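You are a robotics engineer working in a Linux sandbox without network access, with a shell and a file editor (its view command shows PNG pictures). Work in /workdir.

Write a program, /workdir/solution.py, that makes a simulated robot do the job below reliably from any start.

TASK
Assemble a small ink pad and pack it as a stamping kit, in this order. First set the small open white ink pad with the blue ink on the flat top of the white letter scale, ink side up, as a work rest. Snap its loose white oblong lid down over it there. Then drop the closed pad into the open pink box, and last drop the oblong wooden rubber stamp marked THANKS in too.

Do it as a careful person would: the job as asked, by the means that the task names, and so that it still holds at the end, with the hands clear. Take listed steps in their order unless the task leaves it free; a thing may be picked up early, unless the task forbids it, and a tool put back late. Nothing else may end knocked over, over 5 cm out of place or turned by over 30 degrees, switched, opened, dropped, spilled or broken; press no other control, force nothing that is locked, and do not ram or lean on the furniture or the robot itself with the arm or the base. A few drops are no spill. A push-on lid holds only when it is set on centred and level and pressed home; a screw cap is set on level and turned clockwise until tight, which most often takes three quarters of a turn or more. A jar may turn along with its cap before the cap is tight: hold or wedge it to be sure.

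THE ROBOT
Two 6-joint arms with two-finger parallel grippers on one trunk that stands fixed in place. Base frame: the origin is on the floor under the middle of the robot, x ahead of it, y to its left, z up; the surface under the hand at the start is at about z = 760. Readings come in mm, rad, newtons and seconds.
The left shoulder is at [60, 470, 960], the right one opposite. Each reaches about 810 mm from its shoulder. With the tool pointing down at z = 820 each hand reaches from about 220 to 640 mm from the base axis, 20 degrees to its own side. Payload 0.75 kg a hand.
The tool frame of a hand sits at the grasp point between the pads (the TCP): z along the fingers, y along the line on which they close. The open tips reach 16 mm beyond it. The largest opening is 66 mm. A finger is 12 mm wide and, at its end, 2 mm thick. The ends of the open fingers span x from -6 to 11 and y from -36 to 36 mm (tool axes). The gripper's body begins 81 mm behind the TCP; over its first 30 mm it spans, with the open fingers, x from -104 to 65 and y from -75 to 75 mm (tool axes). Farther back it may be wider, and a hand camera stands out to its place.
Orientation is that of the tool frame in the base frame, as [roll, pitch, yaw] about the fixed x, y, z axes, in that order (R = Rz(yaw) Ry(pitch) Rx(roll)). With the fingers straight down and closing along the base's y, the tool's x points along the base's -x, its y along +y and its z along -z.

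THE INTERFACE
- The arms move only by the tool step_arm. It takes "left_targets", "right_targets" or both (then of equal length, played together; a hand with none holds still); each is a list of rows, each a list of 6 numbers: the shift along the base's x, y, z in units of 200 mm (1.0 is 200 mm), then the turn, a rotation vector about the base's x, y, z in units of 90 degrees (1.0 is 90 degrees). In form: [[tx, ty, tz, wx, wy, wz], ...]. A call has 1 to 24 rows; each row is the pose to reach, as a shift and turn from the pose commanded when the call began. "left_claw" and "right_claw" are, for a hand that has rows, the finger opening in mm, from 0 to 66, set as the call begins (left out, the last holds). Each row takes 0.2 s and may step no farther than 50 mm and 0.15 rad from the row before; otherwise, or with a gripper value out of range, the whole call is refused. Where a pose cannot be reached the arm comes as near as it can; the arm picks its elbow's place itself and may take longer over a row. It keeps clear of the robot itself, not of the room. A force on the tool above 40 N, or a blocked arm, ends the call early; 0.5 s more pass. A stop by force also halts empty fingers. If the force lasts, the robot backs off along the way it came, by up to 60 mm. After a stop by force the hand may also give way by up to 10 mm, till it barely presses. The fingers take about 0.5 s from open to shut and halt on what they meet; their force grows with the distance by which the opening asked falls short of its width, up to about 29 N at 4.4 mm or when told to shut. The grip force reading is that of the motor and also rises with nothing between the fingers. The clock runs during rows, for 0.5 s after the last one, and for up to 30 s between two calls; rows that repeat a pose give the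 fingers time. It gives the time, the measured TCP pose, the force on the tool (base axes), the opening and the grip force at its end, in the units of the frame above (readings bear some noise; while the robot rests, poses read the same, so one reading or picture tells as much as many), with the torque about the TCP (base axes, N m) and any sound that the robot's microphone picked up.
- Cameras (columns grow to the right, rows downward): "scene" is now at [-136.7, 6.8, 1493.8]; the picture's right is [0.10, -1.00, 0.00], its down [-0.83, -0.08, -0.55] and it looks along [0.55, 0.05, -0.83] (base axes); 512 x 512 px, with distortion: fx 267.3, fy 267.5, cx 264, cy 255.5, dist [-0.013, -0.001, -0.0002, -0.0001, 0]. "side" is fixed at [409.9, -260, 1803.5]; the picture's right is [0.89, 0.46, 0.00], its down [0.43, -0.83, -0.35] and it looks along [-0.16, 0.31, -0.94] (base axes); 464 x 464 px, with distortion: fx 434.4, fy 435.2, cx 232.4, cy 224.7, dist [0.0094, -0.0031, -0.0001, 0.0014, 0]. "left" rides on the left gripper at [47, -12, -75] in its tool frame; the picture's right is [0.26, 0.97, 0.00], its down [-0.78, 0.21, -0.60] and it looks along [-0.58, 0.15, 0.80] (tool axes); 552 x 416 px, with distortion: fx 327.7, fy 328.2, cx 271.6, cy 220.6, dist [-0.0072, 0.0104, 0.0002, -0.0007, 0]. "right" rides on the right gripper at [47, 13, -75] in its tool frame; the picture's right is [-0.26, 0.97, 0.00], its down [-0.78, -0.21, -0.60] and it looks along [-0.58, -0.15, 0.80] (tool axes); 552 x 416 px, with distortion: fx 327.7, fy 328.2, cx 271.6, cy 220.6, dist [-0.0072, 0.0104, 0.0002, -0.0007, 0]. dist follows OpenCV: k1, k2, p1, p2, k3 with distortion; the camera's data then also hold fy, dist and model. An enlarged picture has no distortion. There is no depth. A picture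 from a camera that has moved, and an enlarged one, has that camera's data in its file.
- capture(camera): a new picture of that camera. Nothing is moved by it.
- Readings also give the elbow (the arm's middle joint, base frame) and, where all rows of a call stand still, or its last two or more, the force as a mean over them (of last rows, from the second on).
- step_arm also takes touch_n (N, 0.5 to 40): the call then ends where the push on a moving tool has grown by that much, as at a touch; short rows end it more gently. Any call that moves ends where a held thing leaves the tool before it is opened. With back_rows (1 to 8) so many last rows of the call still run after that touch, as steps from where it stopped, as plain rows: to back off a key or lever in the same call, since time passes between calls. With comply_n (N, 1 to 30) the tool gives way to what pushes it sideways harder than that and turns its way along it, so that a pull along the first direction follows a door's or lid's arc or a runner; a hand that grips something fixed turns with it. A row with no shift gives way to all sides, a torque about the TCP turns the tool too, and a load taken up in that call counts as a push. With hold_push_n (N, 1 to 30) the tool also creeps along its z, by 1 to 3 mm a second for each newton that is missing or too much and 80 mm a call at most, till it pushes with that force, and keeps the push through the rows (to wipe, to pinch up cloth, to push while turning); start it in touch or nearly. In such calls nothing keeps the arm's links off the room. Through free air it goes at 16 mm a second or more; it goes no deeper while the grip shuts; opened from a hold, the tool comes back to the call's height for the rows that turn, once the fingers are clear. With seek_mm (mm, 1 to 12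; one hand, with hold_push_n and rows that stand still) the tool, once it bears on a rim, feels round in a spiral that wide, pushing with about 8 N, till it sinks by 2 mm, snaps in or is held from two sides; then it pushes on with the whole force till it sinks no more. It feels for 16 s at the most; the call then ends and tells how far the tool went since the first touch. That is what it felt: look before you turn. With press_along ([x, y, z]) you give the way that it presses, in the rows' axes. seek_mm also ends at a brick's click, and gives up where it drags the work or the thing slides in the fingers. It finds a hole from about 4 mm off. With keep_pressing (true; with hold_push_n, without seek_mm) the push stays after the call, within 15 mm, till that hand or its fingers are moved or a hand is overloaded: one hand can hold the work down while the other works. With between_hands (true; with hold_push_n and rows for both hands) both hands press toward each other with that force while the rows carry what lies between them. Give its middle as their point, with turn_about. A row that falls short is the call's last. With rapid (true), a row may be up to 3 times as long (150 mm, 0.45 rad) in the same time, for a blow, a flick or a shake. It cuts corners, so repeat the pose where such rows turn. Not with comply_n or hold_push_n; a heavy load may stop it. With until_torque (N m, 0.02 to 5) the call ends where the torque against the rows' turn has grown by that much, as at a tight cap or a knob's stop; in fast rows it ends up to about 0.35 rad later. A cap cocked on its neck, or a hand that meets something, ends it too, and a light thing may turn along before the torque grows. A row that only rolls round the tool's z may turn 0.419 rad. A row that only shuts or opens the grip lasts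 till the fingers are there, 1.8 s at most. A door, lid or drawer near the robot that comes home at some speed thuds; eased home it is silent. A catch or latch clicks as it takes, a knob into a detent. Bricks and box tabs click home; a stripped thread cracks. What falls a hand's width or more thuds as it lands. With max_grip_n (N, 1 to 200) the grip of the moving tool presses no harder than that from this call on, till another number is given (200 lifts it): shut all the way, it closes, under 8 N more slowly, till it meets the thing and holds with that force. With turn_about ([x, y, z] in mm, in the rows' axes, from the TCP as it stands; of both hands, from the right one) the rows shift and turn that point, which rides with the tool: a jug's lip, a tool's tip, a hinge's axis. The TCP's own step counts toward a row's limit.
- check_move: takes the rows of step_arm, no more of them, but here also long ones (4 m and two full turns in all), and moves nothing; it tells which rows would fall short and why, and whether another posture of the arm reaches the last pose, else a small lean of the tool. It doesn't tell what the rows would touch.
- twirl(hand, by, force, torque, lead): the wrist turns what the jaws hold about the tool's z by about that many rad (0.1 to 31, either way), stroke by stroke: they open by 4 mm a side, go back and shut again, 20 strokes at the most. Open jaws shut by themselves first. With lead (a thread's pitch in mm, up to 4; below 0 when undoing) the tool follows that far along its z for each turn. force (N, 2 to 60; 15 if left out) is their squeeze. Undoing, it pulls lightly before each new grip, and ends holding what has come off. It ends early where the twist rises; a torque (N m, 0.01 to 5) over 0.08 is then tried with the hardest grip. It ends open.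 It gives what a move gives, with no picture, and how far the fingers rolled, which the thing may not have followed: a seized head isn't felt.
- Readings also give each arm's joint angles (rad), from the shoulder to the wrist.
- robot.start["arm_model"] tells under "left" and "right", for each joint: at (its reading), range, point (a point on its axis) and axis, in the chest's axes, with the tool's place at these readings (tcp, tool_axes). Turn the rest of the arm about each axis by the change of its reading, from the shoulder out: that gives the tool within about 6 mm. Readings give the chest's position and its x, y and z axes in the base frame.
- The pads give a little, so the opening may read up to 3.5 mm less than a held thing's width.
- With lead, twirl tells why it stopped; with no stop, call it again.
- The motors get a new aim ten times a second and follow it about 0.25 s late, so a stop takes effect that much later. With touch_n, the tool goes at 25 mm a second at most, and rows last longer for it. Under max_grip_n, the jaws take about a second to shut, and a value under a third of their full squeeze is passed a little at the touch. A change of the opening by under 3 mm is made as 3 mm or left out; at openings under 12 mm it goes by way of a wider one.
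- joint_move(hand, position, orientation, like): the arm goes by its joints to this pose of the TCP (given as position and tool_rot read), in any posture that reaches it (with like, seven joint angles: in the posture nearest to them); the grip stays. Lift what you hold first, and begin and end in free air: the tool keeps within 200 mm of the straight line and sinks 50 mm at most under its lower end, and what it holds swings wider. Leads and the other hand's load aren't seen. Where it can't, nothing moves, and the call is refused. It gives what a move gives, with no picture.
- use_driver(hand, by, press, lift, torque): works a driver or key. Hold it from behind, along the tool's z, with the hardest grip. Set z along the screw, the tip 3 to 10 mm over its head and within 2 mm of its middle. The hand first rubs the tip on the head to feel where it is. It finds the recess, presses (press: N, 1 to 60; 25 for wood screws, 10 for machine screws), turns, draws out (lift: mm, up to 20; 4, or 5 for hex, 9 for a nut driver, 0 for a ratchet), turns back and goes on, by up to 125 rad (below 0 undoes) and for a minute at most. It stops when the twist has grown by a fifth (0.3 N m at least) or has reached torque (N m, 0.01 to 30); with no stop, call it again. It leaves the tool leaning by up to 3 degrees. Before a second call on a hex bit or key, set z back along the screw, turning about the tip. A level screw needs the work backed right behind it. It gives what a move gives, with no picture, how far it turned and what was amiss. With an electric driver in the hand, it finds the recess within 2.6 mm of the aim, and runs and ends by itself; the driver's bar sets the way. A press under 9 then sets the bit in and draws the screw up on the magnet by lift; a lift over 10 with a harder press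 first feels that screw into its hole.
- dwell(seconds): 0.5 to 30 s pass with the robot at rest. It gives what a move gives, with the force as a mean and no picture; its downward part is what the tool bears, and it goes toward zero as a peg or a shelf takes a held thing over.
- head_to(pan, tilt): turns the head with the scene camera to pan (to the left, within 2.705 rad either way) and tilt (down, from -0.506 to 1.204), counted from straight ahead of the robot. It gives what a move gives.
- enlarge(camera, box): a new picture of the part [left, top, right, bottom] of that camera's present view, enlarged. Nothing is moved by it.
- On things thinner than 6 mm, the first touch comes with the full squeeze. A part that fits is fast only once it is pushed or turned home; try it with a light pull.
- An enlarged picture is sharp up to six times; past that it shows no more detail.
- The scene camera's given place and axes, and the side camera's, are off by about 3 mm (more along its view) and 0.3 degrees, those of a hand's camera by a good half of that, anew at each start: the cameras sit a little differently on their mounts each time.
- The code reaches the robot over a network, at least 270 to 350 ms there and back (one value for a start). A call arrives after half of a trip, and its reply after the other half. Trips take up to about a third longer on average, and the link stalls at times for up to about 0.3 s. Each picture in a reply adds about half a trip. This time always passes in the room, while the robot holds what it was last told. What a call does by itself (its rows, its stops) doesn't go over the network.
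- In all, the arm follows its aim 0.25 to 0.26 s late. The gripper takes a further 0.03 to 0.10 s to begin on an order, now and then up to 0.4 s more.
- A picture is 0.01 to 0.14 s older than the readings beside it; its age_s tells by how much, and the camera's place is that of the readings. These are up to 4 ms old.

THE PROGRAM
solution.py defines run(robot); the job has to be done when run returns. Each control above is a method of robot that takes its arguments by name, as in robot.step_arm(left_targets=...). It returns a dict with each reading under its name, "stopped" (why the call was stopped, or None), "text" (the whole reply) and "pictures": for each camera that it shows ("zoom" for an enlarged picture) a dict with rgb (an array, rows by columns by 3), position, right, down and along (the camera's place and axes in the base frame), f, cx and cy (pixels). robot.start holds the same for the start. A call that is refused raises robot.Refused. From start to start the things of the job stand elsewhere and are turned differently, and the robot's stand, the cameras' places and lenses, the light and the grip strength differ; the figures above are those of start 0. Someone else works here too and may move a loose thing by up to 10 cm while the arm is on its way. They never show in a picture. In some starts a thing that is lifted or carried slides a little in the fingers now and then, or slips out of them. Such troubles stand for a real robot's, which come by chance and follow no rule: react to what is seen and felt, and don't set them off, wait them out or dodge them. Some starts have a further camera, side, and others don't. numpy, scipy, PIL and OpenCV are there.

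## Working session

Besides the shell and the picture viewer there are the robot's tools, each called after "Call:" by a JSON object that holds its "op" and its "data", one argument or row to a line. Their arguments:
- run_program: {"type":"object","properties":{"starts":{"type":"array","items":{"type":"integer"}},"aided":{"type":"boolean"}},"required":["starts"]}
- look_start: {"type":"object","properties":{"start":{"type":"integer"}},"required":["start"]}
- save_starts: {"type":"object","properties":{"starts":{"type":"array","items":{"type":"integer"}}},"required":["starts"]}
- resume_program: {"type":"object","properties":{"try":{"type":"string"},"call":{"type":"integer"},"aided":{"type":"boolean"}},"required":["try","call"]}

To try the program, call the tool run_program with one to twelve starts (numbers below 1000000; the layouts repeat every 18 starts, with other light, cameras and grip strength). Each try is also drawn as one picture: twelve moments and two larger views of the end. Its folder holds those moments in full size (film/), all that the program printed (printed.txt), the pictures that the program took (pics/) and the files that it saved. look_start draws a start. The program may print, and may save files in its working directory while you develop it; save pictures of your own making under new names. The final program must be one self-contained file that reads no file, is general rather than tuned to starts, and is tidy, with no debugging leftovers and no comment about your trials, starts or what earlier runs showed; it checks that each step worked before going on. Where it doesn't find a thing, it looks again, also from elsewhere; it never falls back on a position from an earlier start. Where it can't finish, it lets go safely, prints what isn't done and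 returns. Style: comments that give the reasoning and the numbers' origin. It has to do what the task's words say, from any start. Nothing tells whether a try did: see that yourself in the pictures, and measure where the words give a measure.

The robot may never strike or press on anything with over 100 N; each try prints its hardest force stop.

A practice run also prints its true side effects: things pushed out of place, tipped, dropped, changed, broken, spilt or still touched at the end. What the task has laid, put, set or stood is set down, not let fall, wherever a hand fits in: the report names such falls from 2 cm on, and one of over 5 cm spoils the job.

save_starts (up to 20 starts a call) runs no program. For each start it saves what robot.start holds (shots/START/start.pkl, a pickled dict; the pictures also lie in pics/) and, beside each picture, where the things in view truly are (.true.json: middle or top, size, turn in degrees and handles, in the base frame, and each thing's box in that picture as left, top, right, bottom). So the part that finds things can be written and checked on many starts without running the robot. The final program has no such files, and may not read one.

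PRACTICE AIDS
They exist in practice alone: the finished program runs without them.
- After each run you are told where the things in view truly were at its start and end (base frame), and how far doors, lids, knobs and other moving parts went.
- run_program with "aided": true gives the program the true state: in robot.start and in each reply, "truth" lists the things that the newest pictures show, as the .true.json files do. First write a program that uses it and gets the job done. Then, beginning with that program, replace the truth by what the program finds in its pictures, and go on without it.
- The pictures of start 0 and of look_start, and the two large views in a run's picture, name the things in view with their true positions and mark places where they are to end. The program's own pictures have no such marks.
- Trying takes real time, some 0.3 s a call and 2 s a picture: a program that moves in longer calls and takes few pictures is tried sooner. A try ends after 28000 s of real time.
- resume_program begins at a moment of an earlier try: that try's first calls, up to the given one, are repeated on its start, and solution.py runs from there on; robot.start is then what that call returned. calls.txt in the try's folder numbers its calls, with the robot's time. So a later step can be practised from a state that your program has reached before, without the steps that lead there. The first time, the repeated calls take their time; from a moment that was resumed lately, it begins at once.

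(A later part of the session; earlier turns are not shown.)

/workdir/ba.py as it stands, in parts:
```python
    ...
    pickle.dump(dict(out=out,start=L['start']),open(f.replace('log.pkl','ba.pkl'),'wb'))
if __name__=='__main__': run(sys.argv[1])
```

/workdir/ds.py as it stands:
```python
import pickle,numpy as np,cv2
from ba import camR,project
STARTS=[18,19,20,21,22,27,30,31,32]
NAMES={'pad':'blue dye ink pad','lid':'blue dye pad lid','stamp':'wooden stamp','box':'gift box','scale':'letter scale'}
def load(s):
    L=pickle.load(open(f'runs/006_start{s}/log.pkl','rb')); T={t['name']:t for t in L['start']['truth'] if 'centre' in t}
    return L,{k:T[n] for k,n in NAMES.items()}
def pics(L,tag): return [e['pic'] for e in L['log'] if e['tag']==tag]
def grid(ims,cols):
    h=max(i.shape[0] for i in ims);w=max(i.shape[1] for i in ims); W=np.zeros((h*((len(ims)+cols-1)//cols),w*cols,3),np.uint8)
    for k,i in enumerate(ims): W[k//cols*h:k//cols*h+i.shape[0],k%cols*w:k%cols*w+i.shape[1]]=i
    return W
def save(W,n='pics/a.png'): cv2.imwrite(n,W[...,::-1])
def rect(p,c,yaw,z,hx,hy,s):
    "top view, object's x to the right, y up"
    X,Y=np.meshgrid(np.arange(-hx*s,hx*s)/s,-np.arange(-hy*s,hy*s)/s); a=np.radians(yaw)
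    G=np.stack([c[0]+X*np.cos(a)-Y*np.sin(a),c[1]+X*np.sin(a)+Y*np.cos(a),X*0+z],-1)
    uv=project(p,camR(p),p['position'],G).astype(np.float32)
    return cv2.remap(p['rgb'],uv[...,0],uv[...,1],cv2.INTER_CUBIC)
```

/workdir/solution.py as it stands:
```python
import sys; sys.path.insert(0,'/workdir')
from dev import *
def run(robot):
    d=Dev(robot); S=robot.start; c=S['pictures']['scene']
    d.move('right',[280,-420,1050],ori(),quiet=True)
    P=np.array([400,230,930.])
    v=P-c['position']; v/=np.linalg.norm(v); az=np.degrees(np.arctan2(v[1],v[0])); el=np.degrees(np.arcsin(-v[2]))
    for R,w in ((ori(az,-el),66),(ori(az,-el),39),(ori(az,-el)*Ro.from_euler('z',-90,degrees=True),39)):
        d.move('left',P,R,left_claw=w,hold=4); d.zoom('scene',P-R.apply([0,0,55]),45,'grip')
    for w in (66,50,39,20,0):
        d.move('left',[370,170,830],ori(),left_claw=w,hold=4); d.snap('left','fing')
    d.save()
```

View /workdir/pics/a.png

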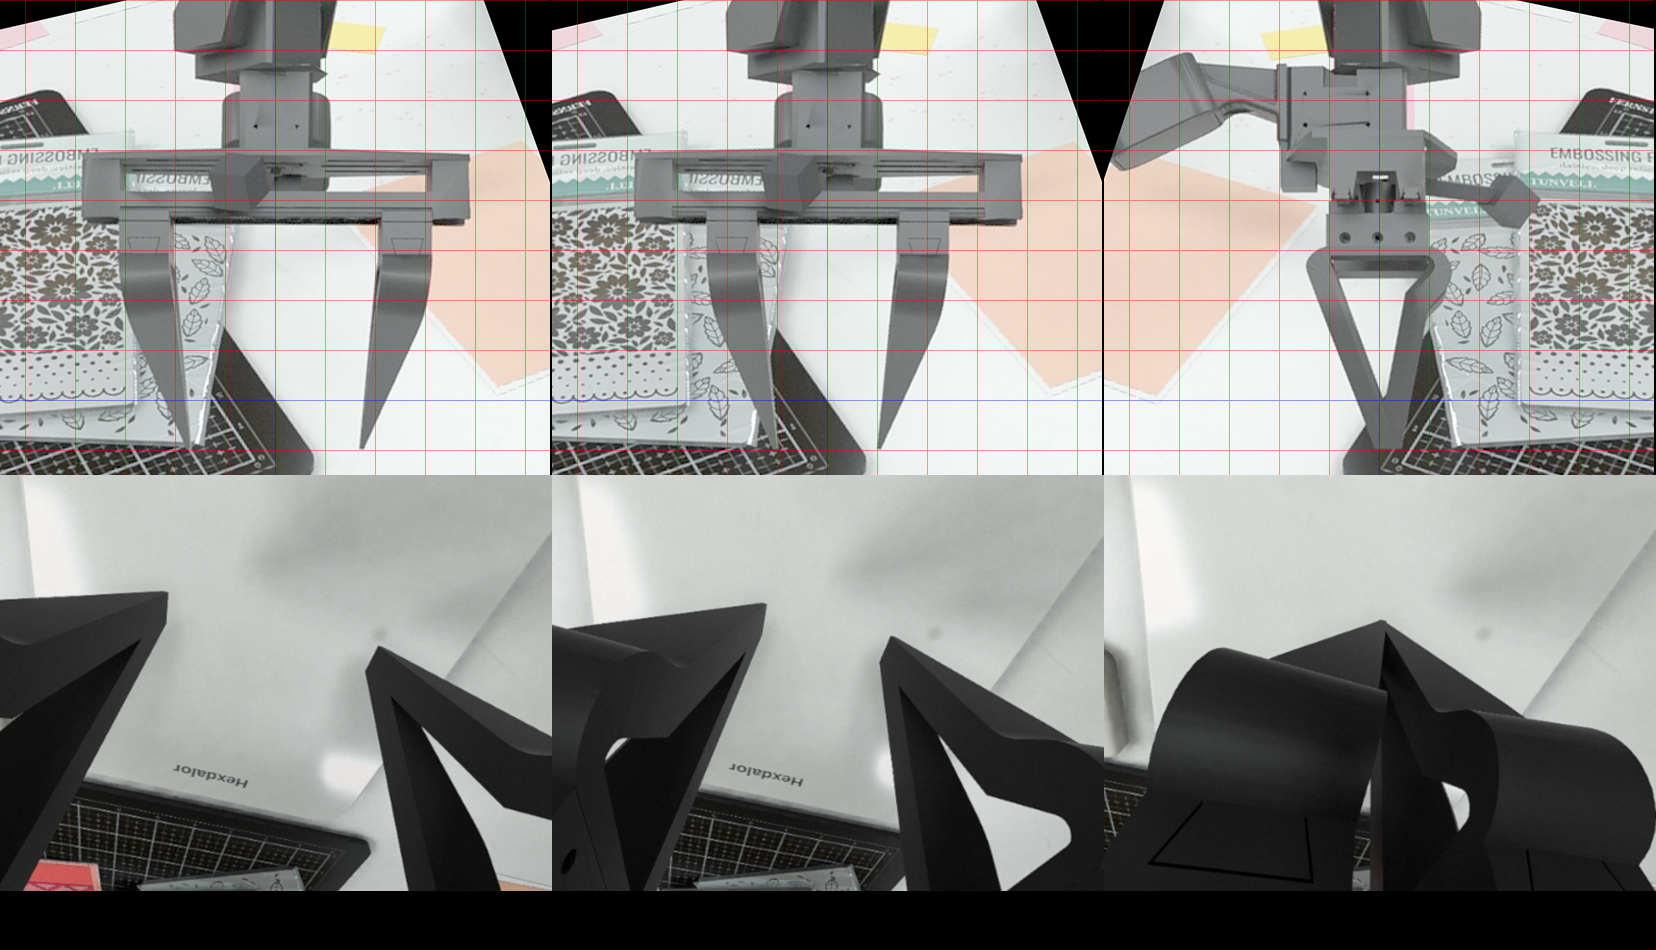

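```bash
cd /workdir
mkdir -p src; cat > src/a_geometry.py <<'E'
import itertools

import cv2
import numpy as np
from scipy.ndimage import gaussian_filter1d, map_coordinates
from scipy.optimize import least_squares
from scipy.spatial.transform import Rotation

# ---------------------------------------------------------------------------
# Poses are 4 x 4 matrices in mm. A thing's frame has its origin in the middle
# of its underside, x along its length and z up.
# ---------------------------------------------------------------------------

TABLE_Z = 760.0                      # from the robot's description
DEG = np.pi / 180


def frame(shift=(0, 0, 0), turn=(0, 0, 0)):
    """The pose with this shift and this rotation vector or matrix."""
    pose = np.eye(4)
    turn = np.asarray(turn, float)
    pose[:3, :3] = turn if turn.ndim == 2 else cv2.Rodrigues(turn)[0]
    pose[:3, 3] = shift
    return pose


def lying(x, y, z, yaw):
    return frame((x, y, z), (0, 0, yaw))


def inverse(pose):
    return frame(-pose[:3, :3].T @ pose[:3, 3], pose[:3, :3].T)


def apply(pose, points):
    return np.asarray(points, float) @ pose[:3, :3].T + pose[:3, 3]


def shifted(pose, by):
    """The pose moved along the base axes."""
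    return frame(by) @ pose


def difference(a, b):
    """Shift and rotation vector, in base axes, that take pose b to pose a."""
    return np.r_[a[:3, 3] - b[:3, 3], Rotation.from_matrix(a[:3, :3] @ b[:3, :3].T).as_rotvec()]


def nudged(pose, step):
    """The counterpart of difference: nudged(b, difference(a, b)) is a."""
    return frame(pose[:3, 3] + step[:3], frame(turn=step[3:])[:3, :3] @ pose[:3, :3])


def yaw_of(pose):
    return np.arctan2(pose[1, 0], pose[0, 0])


def tilt_of(pose):
    return np.arccos(np.clip(pose[2, 2], -1, 1))


def levelled(pose):
    return lying(*pose[:3, 3], yaw_of(pose))


def apart(a, b):
    """Distance of two poses as seen from above."""
    return np.hypot(*(a[:2, 3] - b[:2, 3]))


def outline(length, width, z, radius=0.0, middle=(0, 0)):
    """Points round a level rectangle with rounded corners, counter-clockwise."""
    points = []
    for quarter, (sx, sy) in enumerate([(1, 1), (-1, 1), (-1, -1), (1, -1)]):
        for angle in (quarter + np.linspace(0, 1, 4 if radius else 1)) * np.pi / 2:
            points.append((middle[0] + sx * (length / 2 - radius) + radius * np.cos(angle),
                           middle[1] + sy * (width / 2 - radius) + radius * np.sin(angle), z))
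    return np.array(points)
E
cat > src/b_vision.py <<'E'


# ---------------------------------------------------------------------------
# Seeing: a patch of colour suggests where a thing is, then the edges of its
# model are fitted to the picture. The share of edges found tells it from
# look-alikes.
# ---------------------------------------------------------------------------

class Picture:
    """A picture without distortion or colour cast, and its camera's pose."""

    def __init__(self, data):
        self.focal = np.array([data["f"], data.get("fy", data["f"])])
        self.centre = np.array([data["cx"], data["cy"]])
        axes = np.column_stack([data["right"], data["down"], data["along"]])
        self.pose = frame(data["position"], Rotation.from_matrix(axes).as_matrix())
        rgb = np.asarray(data["rgb"], np.float32)
        if "dist" in data:
            lens = np.array([[self.focal[0], 0, self.centre[0]], [0, self.focal[1], self.centre[1]], [0, 0, 1]])
            rgb = cv2.undistort(rgb, lens, np.asarray(data["dist"], float))
        rgb = cv2.GaussianBlur(rgb, (0, 0), 0.7)
        # Table and scale are white and make up most of what is bright in every view.
        least = rgb.min(axis=2)
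        white = np.median(rgb[least >= 0.75 * np.percentile(least, 90)], axis=0)
        red, green, blue = np.moveaxis(rgb / np.maximum(white, 1), 2, 0)
        # Ratios do not depend on shade, so they pick out patches; differences
        # blur evenly to both sides, so they place edges.
        self.maps = {
            "blue": (blue - red) / (blue + red + 0.15),
            "ink": 1 - red,
            "tan": (red - blue) / (red + blue + 0.15),
            "wood": red - blue,
            "rose": (red - green) / (red + green + 0.15),
            "pink": red - green,
            "dark": 1 - (red + green + blue) / 3,
        }
        self.size = np.array(least.shape[::-1])

    def project(self, points):
        seen = apply(inverse(self.pose), points)
        return self.centre + self.focal * seen[..., :2] / np.maximum(seen[..., 2:], 1)

    def on_level(self, pixels, z):
        """Where the rays of these pixels meet the level z."""
        slopes = (np.asarray(pixels, float) - self.centre) / self.focal
        rays = np.c_[slopes, np.ones(len(slopes))] @ self.pose[:3, :3].T
        return self.pose[:3, 3] + rays * (z - self.pose[2, 3]) / np.minimum(rays[:, 2:], -0.05)

    def pixels_per_mm(self, point):
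        return self.focal[0] / max(apply(inverse(self.pose), point)[2], 20)

    def shows(self, pixels, margin=2):
        return np.all((pixels > margin) & (pixels < self.size - 1 - margin), axis=-1)

    def sample(self, name, pixels):
        return map_coordinates(self.maps[name], [pixels[..., 1], pixels[..., 0]], order=1, mode="nearest")

    def patches(self, mask, z, least_area, most_area):
        """The patches of a mask as polygons on the level z, if their hull's area (mm2) fits."""
        mask = cv2.morphologyEx(mask.astype(np.uint8), cv2.MORPH_OPEN, np.ones((3, 3), np.uint8))
        for contour in cv2.findContours(mask, cv2.RETR_EXTERNAL, cv2.CHAIN_APPROX_SIMPLE)[0]:
            hull = self.on_level(cv2.convexHull(contour)[:, 0], z)[:, :2].astype(np.float32)
            if least_area < cv2.contourArea(hull) < most_area:
                yield hull

    def edge_offsets(self, name, pixels, normals, reach):
        """How far along each normal the map falls most steeply (pixels), and by how much."""
        steps = np.arange(-np.ceil(reach) - 3, np.ceil(reach) + 3.1, 0.5)
        lines = pixels[:, None] + steps[:, None] * normals[:, None]
        across = normals[:, None, ::-1] * (1, -1)
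        profile = sum(self.sample(name, lines + side * across) for side in (-1.5, 0, 1.5)) / 3
        fall = -gaussian_filter1d(profile, 1.5, axis=1, order=1, mode="nearest")
        best = np.argmax(fall * np.exp(-(steps / (2 * reach)) ** 2) * (np.abs(steps) <= reach), axis=1)
        best = np.clip(best, 6, len(steps) - 7)
        rows = np.arange(len(best))
        before, peak, after = (fall[rows, best + k] for k in (-1, 0, 1))
        fine = np.clip(0.5 * (after - before) / np.maximum(2 * peak - before - after, 1e-6), -1, 1)
        return steps[best] + 0.5 * fine, profile[rows, best - 4] - profile[rows, best + 4]


def ring(points):
    """The sides of a polygon as pairs of points."""
    return np.stack([points, np.roll(points, -1, axis=0)], axis=1)


def silhouette(points, picture, pose):
    """The sides of a convex body's outline, counter-clockwise as the camera sees them."""
    pixels = picture.project(apply(pose, points)).astype(np.float32)
    return ring(points[cv2.convexHull(pixels, clockwise=True, returnPoints=False)[:, 0]])


def long_axis(polygon):
    """Middle and direction of the rectangle that encloses a polygon."""
    corners = cv2.boxPoints(cv2.minAreaRect(polygon))
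    side = max(corners[1] - corners[0], corners[2] - corners[1], key=np.linalg.norm)
    return corners.mean(axis=0), np.arctan2(side[1], side[0])


class Model:
    """What a thing looks like. Its edges run with the colour on their left."""

    colour = "ink"                   # the map whose edges are fitted
    contrast = 0.1                   # the least fall of that map at an edge
    spacing = 1.5                    # mm between the points tried along an edge
    slack = 0.6                      # mm by which the thing may differ from its model
    reach = 6.0                      # mm by which a first guess may be off
    enough = 0.7                     # share of the edge points that must be found

    def edges(self, picture, pose):
        raise NotImplementedError

    def guesses(self, picture, z):
        """Rough poses of the thing, if it rests on the level z."""
        raise NotImplementedError

    def plausible(self, picture, pose):
        return True

    def fit(self, picture, pose, give):
        """Refine a pose; give is how far its six coordinates may be off (mm, rad).

        Returns the pose and the share of the edge points that bear it out.
        """
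        guess, share = pose, 0.0
        for reach in self.reach * np.array([1, 1, 0.6, 0.4, 0.25, 0.15, 0.1, 0.1]):
            scale = picture.pixels_per_mm(pose[:3, 3])
            points, ways = [], []
            for start, end in self.edges(picture, pose):
                count = int(np.linalg.norm(end - start) / self.spacing)
                points += [start + (end - start) * (k + 1) / (count + 1) for k in range(count)]
                ways += [(end - start) / np.linalg.norm(end - start)] * count
            if len(points) < 12:
                return pose, 0.0
            points, ways = np.array(points), np.array(ways)
            pixels = picture.project(apply(pose, points))
            along = picture.project(apply(pose, points + ways)) - pixels
            normals = along[:, ::-1] * (-1, 1) / np.maximum(np.linalg.norm(along, axis=1), 1e-6)[:, None]
            reach = max(reach * scale, 2.0)
            offsets, falls = picture.edge_offsets(self.colour, pixels, normals, reach)
            found = picture.shows(pixels) & (falls > self.contrast)
            if found.sum() < 12:
                return pose, 0.0
            steps = np.diag([0.1] * 3 + [0.001] * 3)
            slopes = np.array([((picture.project(apply(nudged(pose, step), points)) - pixels) * normals).sum(axis=1)
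                               / step.sum() for step in steps]).T
            step, prior = np.zeros(6), np.diag(1 / np.square(give))
            for spread in np.array([1, 0.5, 0.3]) * reach:
                weights = found / (1 + ((offsets - slopes @ step) / spread) ** 2) ** 2
                step = np.linalg.solve((slopes.T * weights) @ slopes + prior,
                                       (slopes.T * weights) @ offsets + prior @ difference(guess, pose))
            pose = nudged(pose, step)
            share = np.mean(found & (np.abs(offsets - slopes @ step) < max(1.0, self.slack * scale)))
        return pose, share

    def find(self, picture, z, give, guesses=None):
        """All poses at which the picture shows the thing, the best first."""
        fits = [self.fit(picture, guess, give)
                for guess in (self.guesses(picture, z) if guesses is None else guesses)]
        fits.sort(key=lambda fit: -fit[1])
        return [pose for pose, share in fits if share >= self.enough and self.plausible(picture, pose)]


class Felt(Model):
    """The open pad, by its blue felt: the white base hardly shows on white."""

    body = np.vstack([outline(55.0, 28.0, z, radius=3) for z in (6.5, 13.0)])
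    contrast = 0.15

    def edges(self, picture, pose):
        return silhouette(self.body, picture, pose)

    def guesses(self, picture, z):
        for patch in picture.patches(picture.maps["blue"] > 0.16, z + 10, 800, 3400):
            (x, y), yaw = long_axis(patch)
            yield lying(x, y, z, yaw)

    def plausible(self, picture, pose):
        return np.median(picture.sample("blue", picture.project(apply(pose, outline(40, 16, 13, 6))))) > 0.14


class Label(Model):
    """The lid, by the three by three blue squares printed on it."""

    height = 12.0
    middle = 4.0                     # the squares lie this far toward the words DYE INK
    pitch, square = 8.5, 7.1
    spacing, slack, reach, contrast = 1.7, 0.35, 1.5, 0.04

    def __init__(self):
        places = [(self.middle + i * self.pitch, j * self.pitch) for i in (-1, 0, 1) for j in (-1, 0, 1)]
        self.sides = np.vstack([ring(outline(self.square, self.square, self.height, middle=p)) for p in places])
        # The whole label's darkness at two pixels a mm, words as bars, tells its two ends apart.
        x, y = np.meshgrid(np.arange(-30, 30.1, 0.5), np.arange(-15, 15.1, 0.5))
        marks = [(px, py, self.square, self.square, 0.47 - 0.0125 * (px - self.middle - py)) for px, py in places]
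        marks += [(self.middle + px, 0, *rest) for px, *rest in
                  [(14.8, 1, 24, 0.4), (19.1, 5.7, 19, 0.35), (-17.7, 3.5, 19, 0.22), (-26.1, 2.7, 17, 0.25)]]
        ink = sum(dark * (np.abs(x - px) < long / 2) * (np.abs(y - py) < wide / 2) for px, py, long, wide, dark in marks)
        self.print = cv2.GaussianBlur(ink.astype(np.float32), (0, 0), 1.5)

    def edges(self, picture, pose):
        return self.sides

    def match(self, picture, pose, margin):
        """Slide the label by up to margin mm in its own plane: best correlation and pose."""
        x, y = np.meshgrid(np.arange(-30 - margin, 30.1 + margin, 0.5), np.arange(-15 - margin, 15.1 + margin, 0.5))
        seen = picture.sample("ink", picture.project(apply(pose, np.stack([x, y, 0 * x + self.height], axis=-1))))
        scores = cv2.matchTemplate(np.minimum(seen, 0.7).astype(np.float32), self.print, cv2.TM_CCOEFF_NORMED)
        _, score, _, (column, row) = cv2.minMaxLoc(scores)
        return score, pose @ frame((column / 2 - margin, row / 2 - margin, 0))

    def guesses(self, picture, z):
        mask = cv2.morphologyEx((picture.maps["blue"] > 0.1).astype(np.uint8), cv2.MORPH_CLOSE, np.ones((9, 9), np.uint8))
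        for patch in picture.patches(mask, z + self.height, 100, 1100):
            (x, y), _ = long_axis(patch)
            score, pose = max((self.match(picture, lying(x, y, z, yaw) @ frame((-self.middle, 0, 0)), 7)
                               for yaw in np.arange(0, 360, 7.5) * DEG), key=lambda match: match[0])
            if score > 0.5:
                yield pose

    def plausible(self, picture, pose):
        return self.match(picture, pose, 1)[0] > 0.7


class Block(Model):
    """The stamp, by the outline of its wood, which has eased edges."""

    body = np.vstack([outline(62 - inset, 34 - inset, z, radius=2) for z, inset in ((3, 2), (4, 0), (24, 0), (25, 2))])
    colour, contrast, slack = "wood", 0.04, 1.0

    def edges(self, picture, pose):
        return silhouette(self.body, picture, pose)

    def guesses(self, picture, z):
        for patch in picture.patches(picture.maps["tan"] > 0.05, z + 14, 1300, 6000):
            (x, y), yaw = long_axis(patch)
            for turn in (0, -25 * DEG, 25 * DEG, 90 * DEG):      # its sides widen the patch
                yield lying(x, y, z, yaw + turn)

    def plausible(self, picture, pose):
        pixels = picture.project(apply(pose, outline(52, 24, 25, 4)))
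        tan, rose = (np.median(picture.sample(name, pixels)) for name in ("tan", "rose"))
        return tan > 0.03 and rose < 0.6 * tan


class Carton(Model):
    """The box, by the pink outer walls that face the camera."""

    top, foot = outline(131, 131, 97), outline(131, 131, 0)
    colour, contrast, spacing, slack, reach, enough = "pink", 0.04, 4.0, 1.5, 25.0, 0.5

    def edges(self, picture, pose):
        eye = inverse(pose)[:3] @ picture.pose[:, 3]
        facing = [eye[:2] @ (a + b)[:2] / 131 > 131 for a, b in ring(self.foot)]
        sides = []
        for k in np.nonzero(facing)[0]:
            n = (k + 1) % 4
            sides += [(self.foot[k], self.foot[n]), (self.top[n], self.top[k])]
            sides += [(self.top[k], self.foot[k])] * (not facing[k - 1])
            sides += [(self.foot[n], self.top[n])] * (not facing[n])
        return sides

    def guesses(self, picture, z):
        # A gold ribbon parts the wall into two patches; closing joins them.
        mask = cv2.morphologyEx((picture.maps["rose"] > 0.1).astype(np.uint8), cv2.MORPH_OPEN, np.ones((3, 3), np.uint8))
        gap = int(25 * picture.pixels_per_mm((400, 0, z))) | 1
        mask = cv2.morphologyEx(mask, cv2.MORPH_CLOSE, np.ones((1, gap), np.uint8))
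        for patch in picture.patches(mask, z + 48, 3000, 40000):
            middle, _ = long_axis(patch)
            away = middle - picture.pose[:2, 3]
            x, y = middle + 60 * away / np.linalg.norm(away)
            for yaw in np.arange(0, 90, 15) * DEG:
                yield lying(x, y, z, yaw)

    def plausible(self, picture, pose):
        """Unlike a pink card, it is not pink in the middle."""
        return np.median(picture.sample("rose", picture.project(apply(pose, outline(70, 70, 97, 20))))) < 0.1


class Panel(Model):
    """The scale, by its round black button and the display beside it."""

    button, display = np.array([-86.0, -55.0]), np.array([-84.0, 5.0])
    display_size = (28.0, 68.0)
    colour, contrast, slack = "dark", 0.06, 1.0

    def edges(self, picture, pose):
        knob = np.vstack([outline(20, 20, z, 10, self.button) for z in (18, 21)])
        return np.vstack([ring(outline(*self.display_size, 18, middle=self.display)), silhouette(knob, picture, pose)])

    def guesses(self, picture, z):
        inside, outside = (outline(*np.add(self.display_size, grow), 18, 4, self.display) for grow in (-7, 7))
        for patch in picture.patches(picture.maps["dark"] > 0.5, z + 20, 150, 550):
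            (x, y), _ = long_axis(patch)
            poses = [lying(x, y, z, yaw) @ frame((*-self.button, 0)) for yaw in np.arange(0, 360, 4) * DEG]
            yield max(poses, key=lambda pose: np.mean(np.clip(
                picture.sample("dark", picture.project(apply(pose, inside)))
                - picture.sample("dark", picture.project(apply(pose, outside))), -0.2, 0.2)))
E
cat > build.py <<'E'
import glob,sys
src=''.join(open(f).read() for f in sorted(glob.glob('/workdir/src/*.py')))
open('/workdir/main.py','w').write(src)
if 'final' in sys.argv: open('/workdir/solution.py','w').write(src)
E
python3 build.py; cat > tvis.py <<'E'
from ds import *
from main import *
import time
np.set_printoptions(linewidth=200,suppress=True,precision=1)
M=dict(pad=Felt(),lid=Label(),stamp=Block(),box=Carton(),scale=Panel())
FLAT=np.array([50,50,.01,1e-4,1e-4,1])
def tp(k,t): return lying(*t['centre'][:2],760,(t['yaw']+(0 if k=='stamp' else 90))*DEG)
def draw(p,P,m,pose,im=None):
    im=p['rgb'].copy() if im is None else im
    for a,b in m.edges(P,pose):
        u=P.project(apply(pose,[a,b]))*16; cv2.line(im,tuple(u[0].astype(int)),tuple(u[1].astype(int)),(255,0,0),1,cv2.LINE_AA,4)
    return im
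if __name__=='__main__':
  ims=[]
  for s in STARTS:
    L,T=load(s); out=[]
    for k,m in M.items():
        p=pics(L,k)[0]; P=Picture(p); t0=time.time()
        f=sorted([m.fit(P,g,FLAT) for g in m.guesses(P,760)],key=lambda a:-a[1])
        if not f: out.append(k+' none'); continue
        d=difference(f[0][0],tp(k,T[k])); per={'box':90,'lid':360,'scale':360}.get(k,180)
        out.append(f"{k} {d[0]:5.1f} {d[1]:5.1f} {((yaw_of(f[0][0])-yaw_of(tp(k,T[k])))/DEG+per/2)%per-per/2:5.1f} {f[0][1]:.2f} {int(m.plausible(P,f[0][0]))} {time.time()-t0:.1f}s")
        if s in(21,) and k!='pad': ims.append(draw(p,P,m,f[0][0]))
    print(s,' | '.join(out))
  save(grid(ims,2))
E
python3 tvis.py
```

```text
18 pad  -5.8  -3.9  -0.2 1.00 1 0.0s | lid  -4.7  -3.1  -0.2 0.94 1 0.2s | stamp  -2.6  -4.5   2.8 0.73 1 0.2s | box  -2.4  -3.4  -0.0 0.99 1 0.3s | scale  -4.7  -3.8   0.2 0.43 1 0.1s
19 pad   1.4   1.3  -0.2 1.00 1 0.0s | lid   0.8   0.4  -0.3 0.90 1 0.2s | stamp   0.8  -1.3  -1.6 0.77 1 0.3s | box 306.4  25.0 -17.9 0.28 1 0.1s | scale   0.8   0.4   0.1 0.43 1 0.0s
20 pad   4.8   3.2  -0.3 1.00 1 0.0s | lid   2.2   3.0  -0.4 0.97 1 0.2s | stamp   2.4   4.4   1.0 0.72 1 0.1s | box   2.9   4.6  -0.3 0.85 1 0.5s | scale   4.3   2.0  -0.2 0.43 1 0.0s
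21 pad   4.1  -1.1   0.0 1.00 1 0.0s | lid   5.5  -0.3   0.2 1.00 1 0.2s | stamp   7.5  -1.2  -2.4 0.78 1 0.1s | box   7.3  -0.4   0.0 1.00 1 0.5s | scale   4.9  -1.3   0.3 0.43 1 0.1s
22 pad  -4.9   1.9   0.4 0.84 1 0.0s | lid  -4.8   4.7   0.2 1.00 1 0.1s | stamp  -2.3   8.0   4.0 0.48 1 0.2s | box  -1.3   6.9  -0.1 0.79 1 0.3s | scale  -2.3   2.6   0.2 0.43 1 0.0s
27 pad  -4.9  -3.0   0.6 1.00 1 0.0s | lid  -4.8  -0.7   0.2 0.95 1 0.2s | stamp  -1.7   1.9  -3.3 0.59 1 0.2s | box  -0.9  -0.2   0.6 1.00 1 0.1s | scale  -2.7  -2.6   0.2 0.42 1 0.0s
30 pad  -2.0  -2.4   0.2 1.00 1 0.0s | lid  -3.3  -0.7  -0.3 0.94 1 0.2s | stamp  -0.9   0.8  -1.7 0.62 1 0.2s | box  -0.7  -0.7  -0.2 0.85 1 0.4s | scale  -1.1  -2.1  -0.1 0.43 1 0.0s
31 pad  -0.2   1.6   0.5 1.00 1 0.0s | lid  -0.2   1.0   0.2 1.00 1 0.1s | stamp 182.5  99.7  86.2 0.44 1 0.2s | box   0.9  -0.0   0.1 0.94 1 0.1s | scale  -0.1   0.2   0.2 0.44 1 0.0s
32 pad   0.9   5.3  -0.2 1.00 1 0.0s | lid   1.2   4.7   0.9 0.89 1 0.3s | stamp   2.8   3.8   3.3 0.67 1 0.1s | box   2.3   3.6   0.9 0.86 1 0.3s | scale -171.3 -107.6 -179.9 0.17 1 0.1s
```

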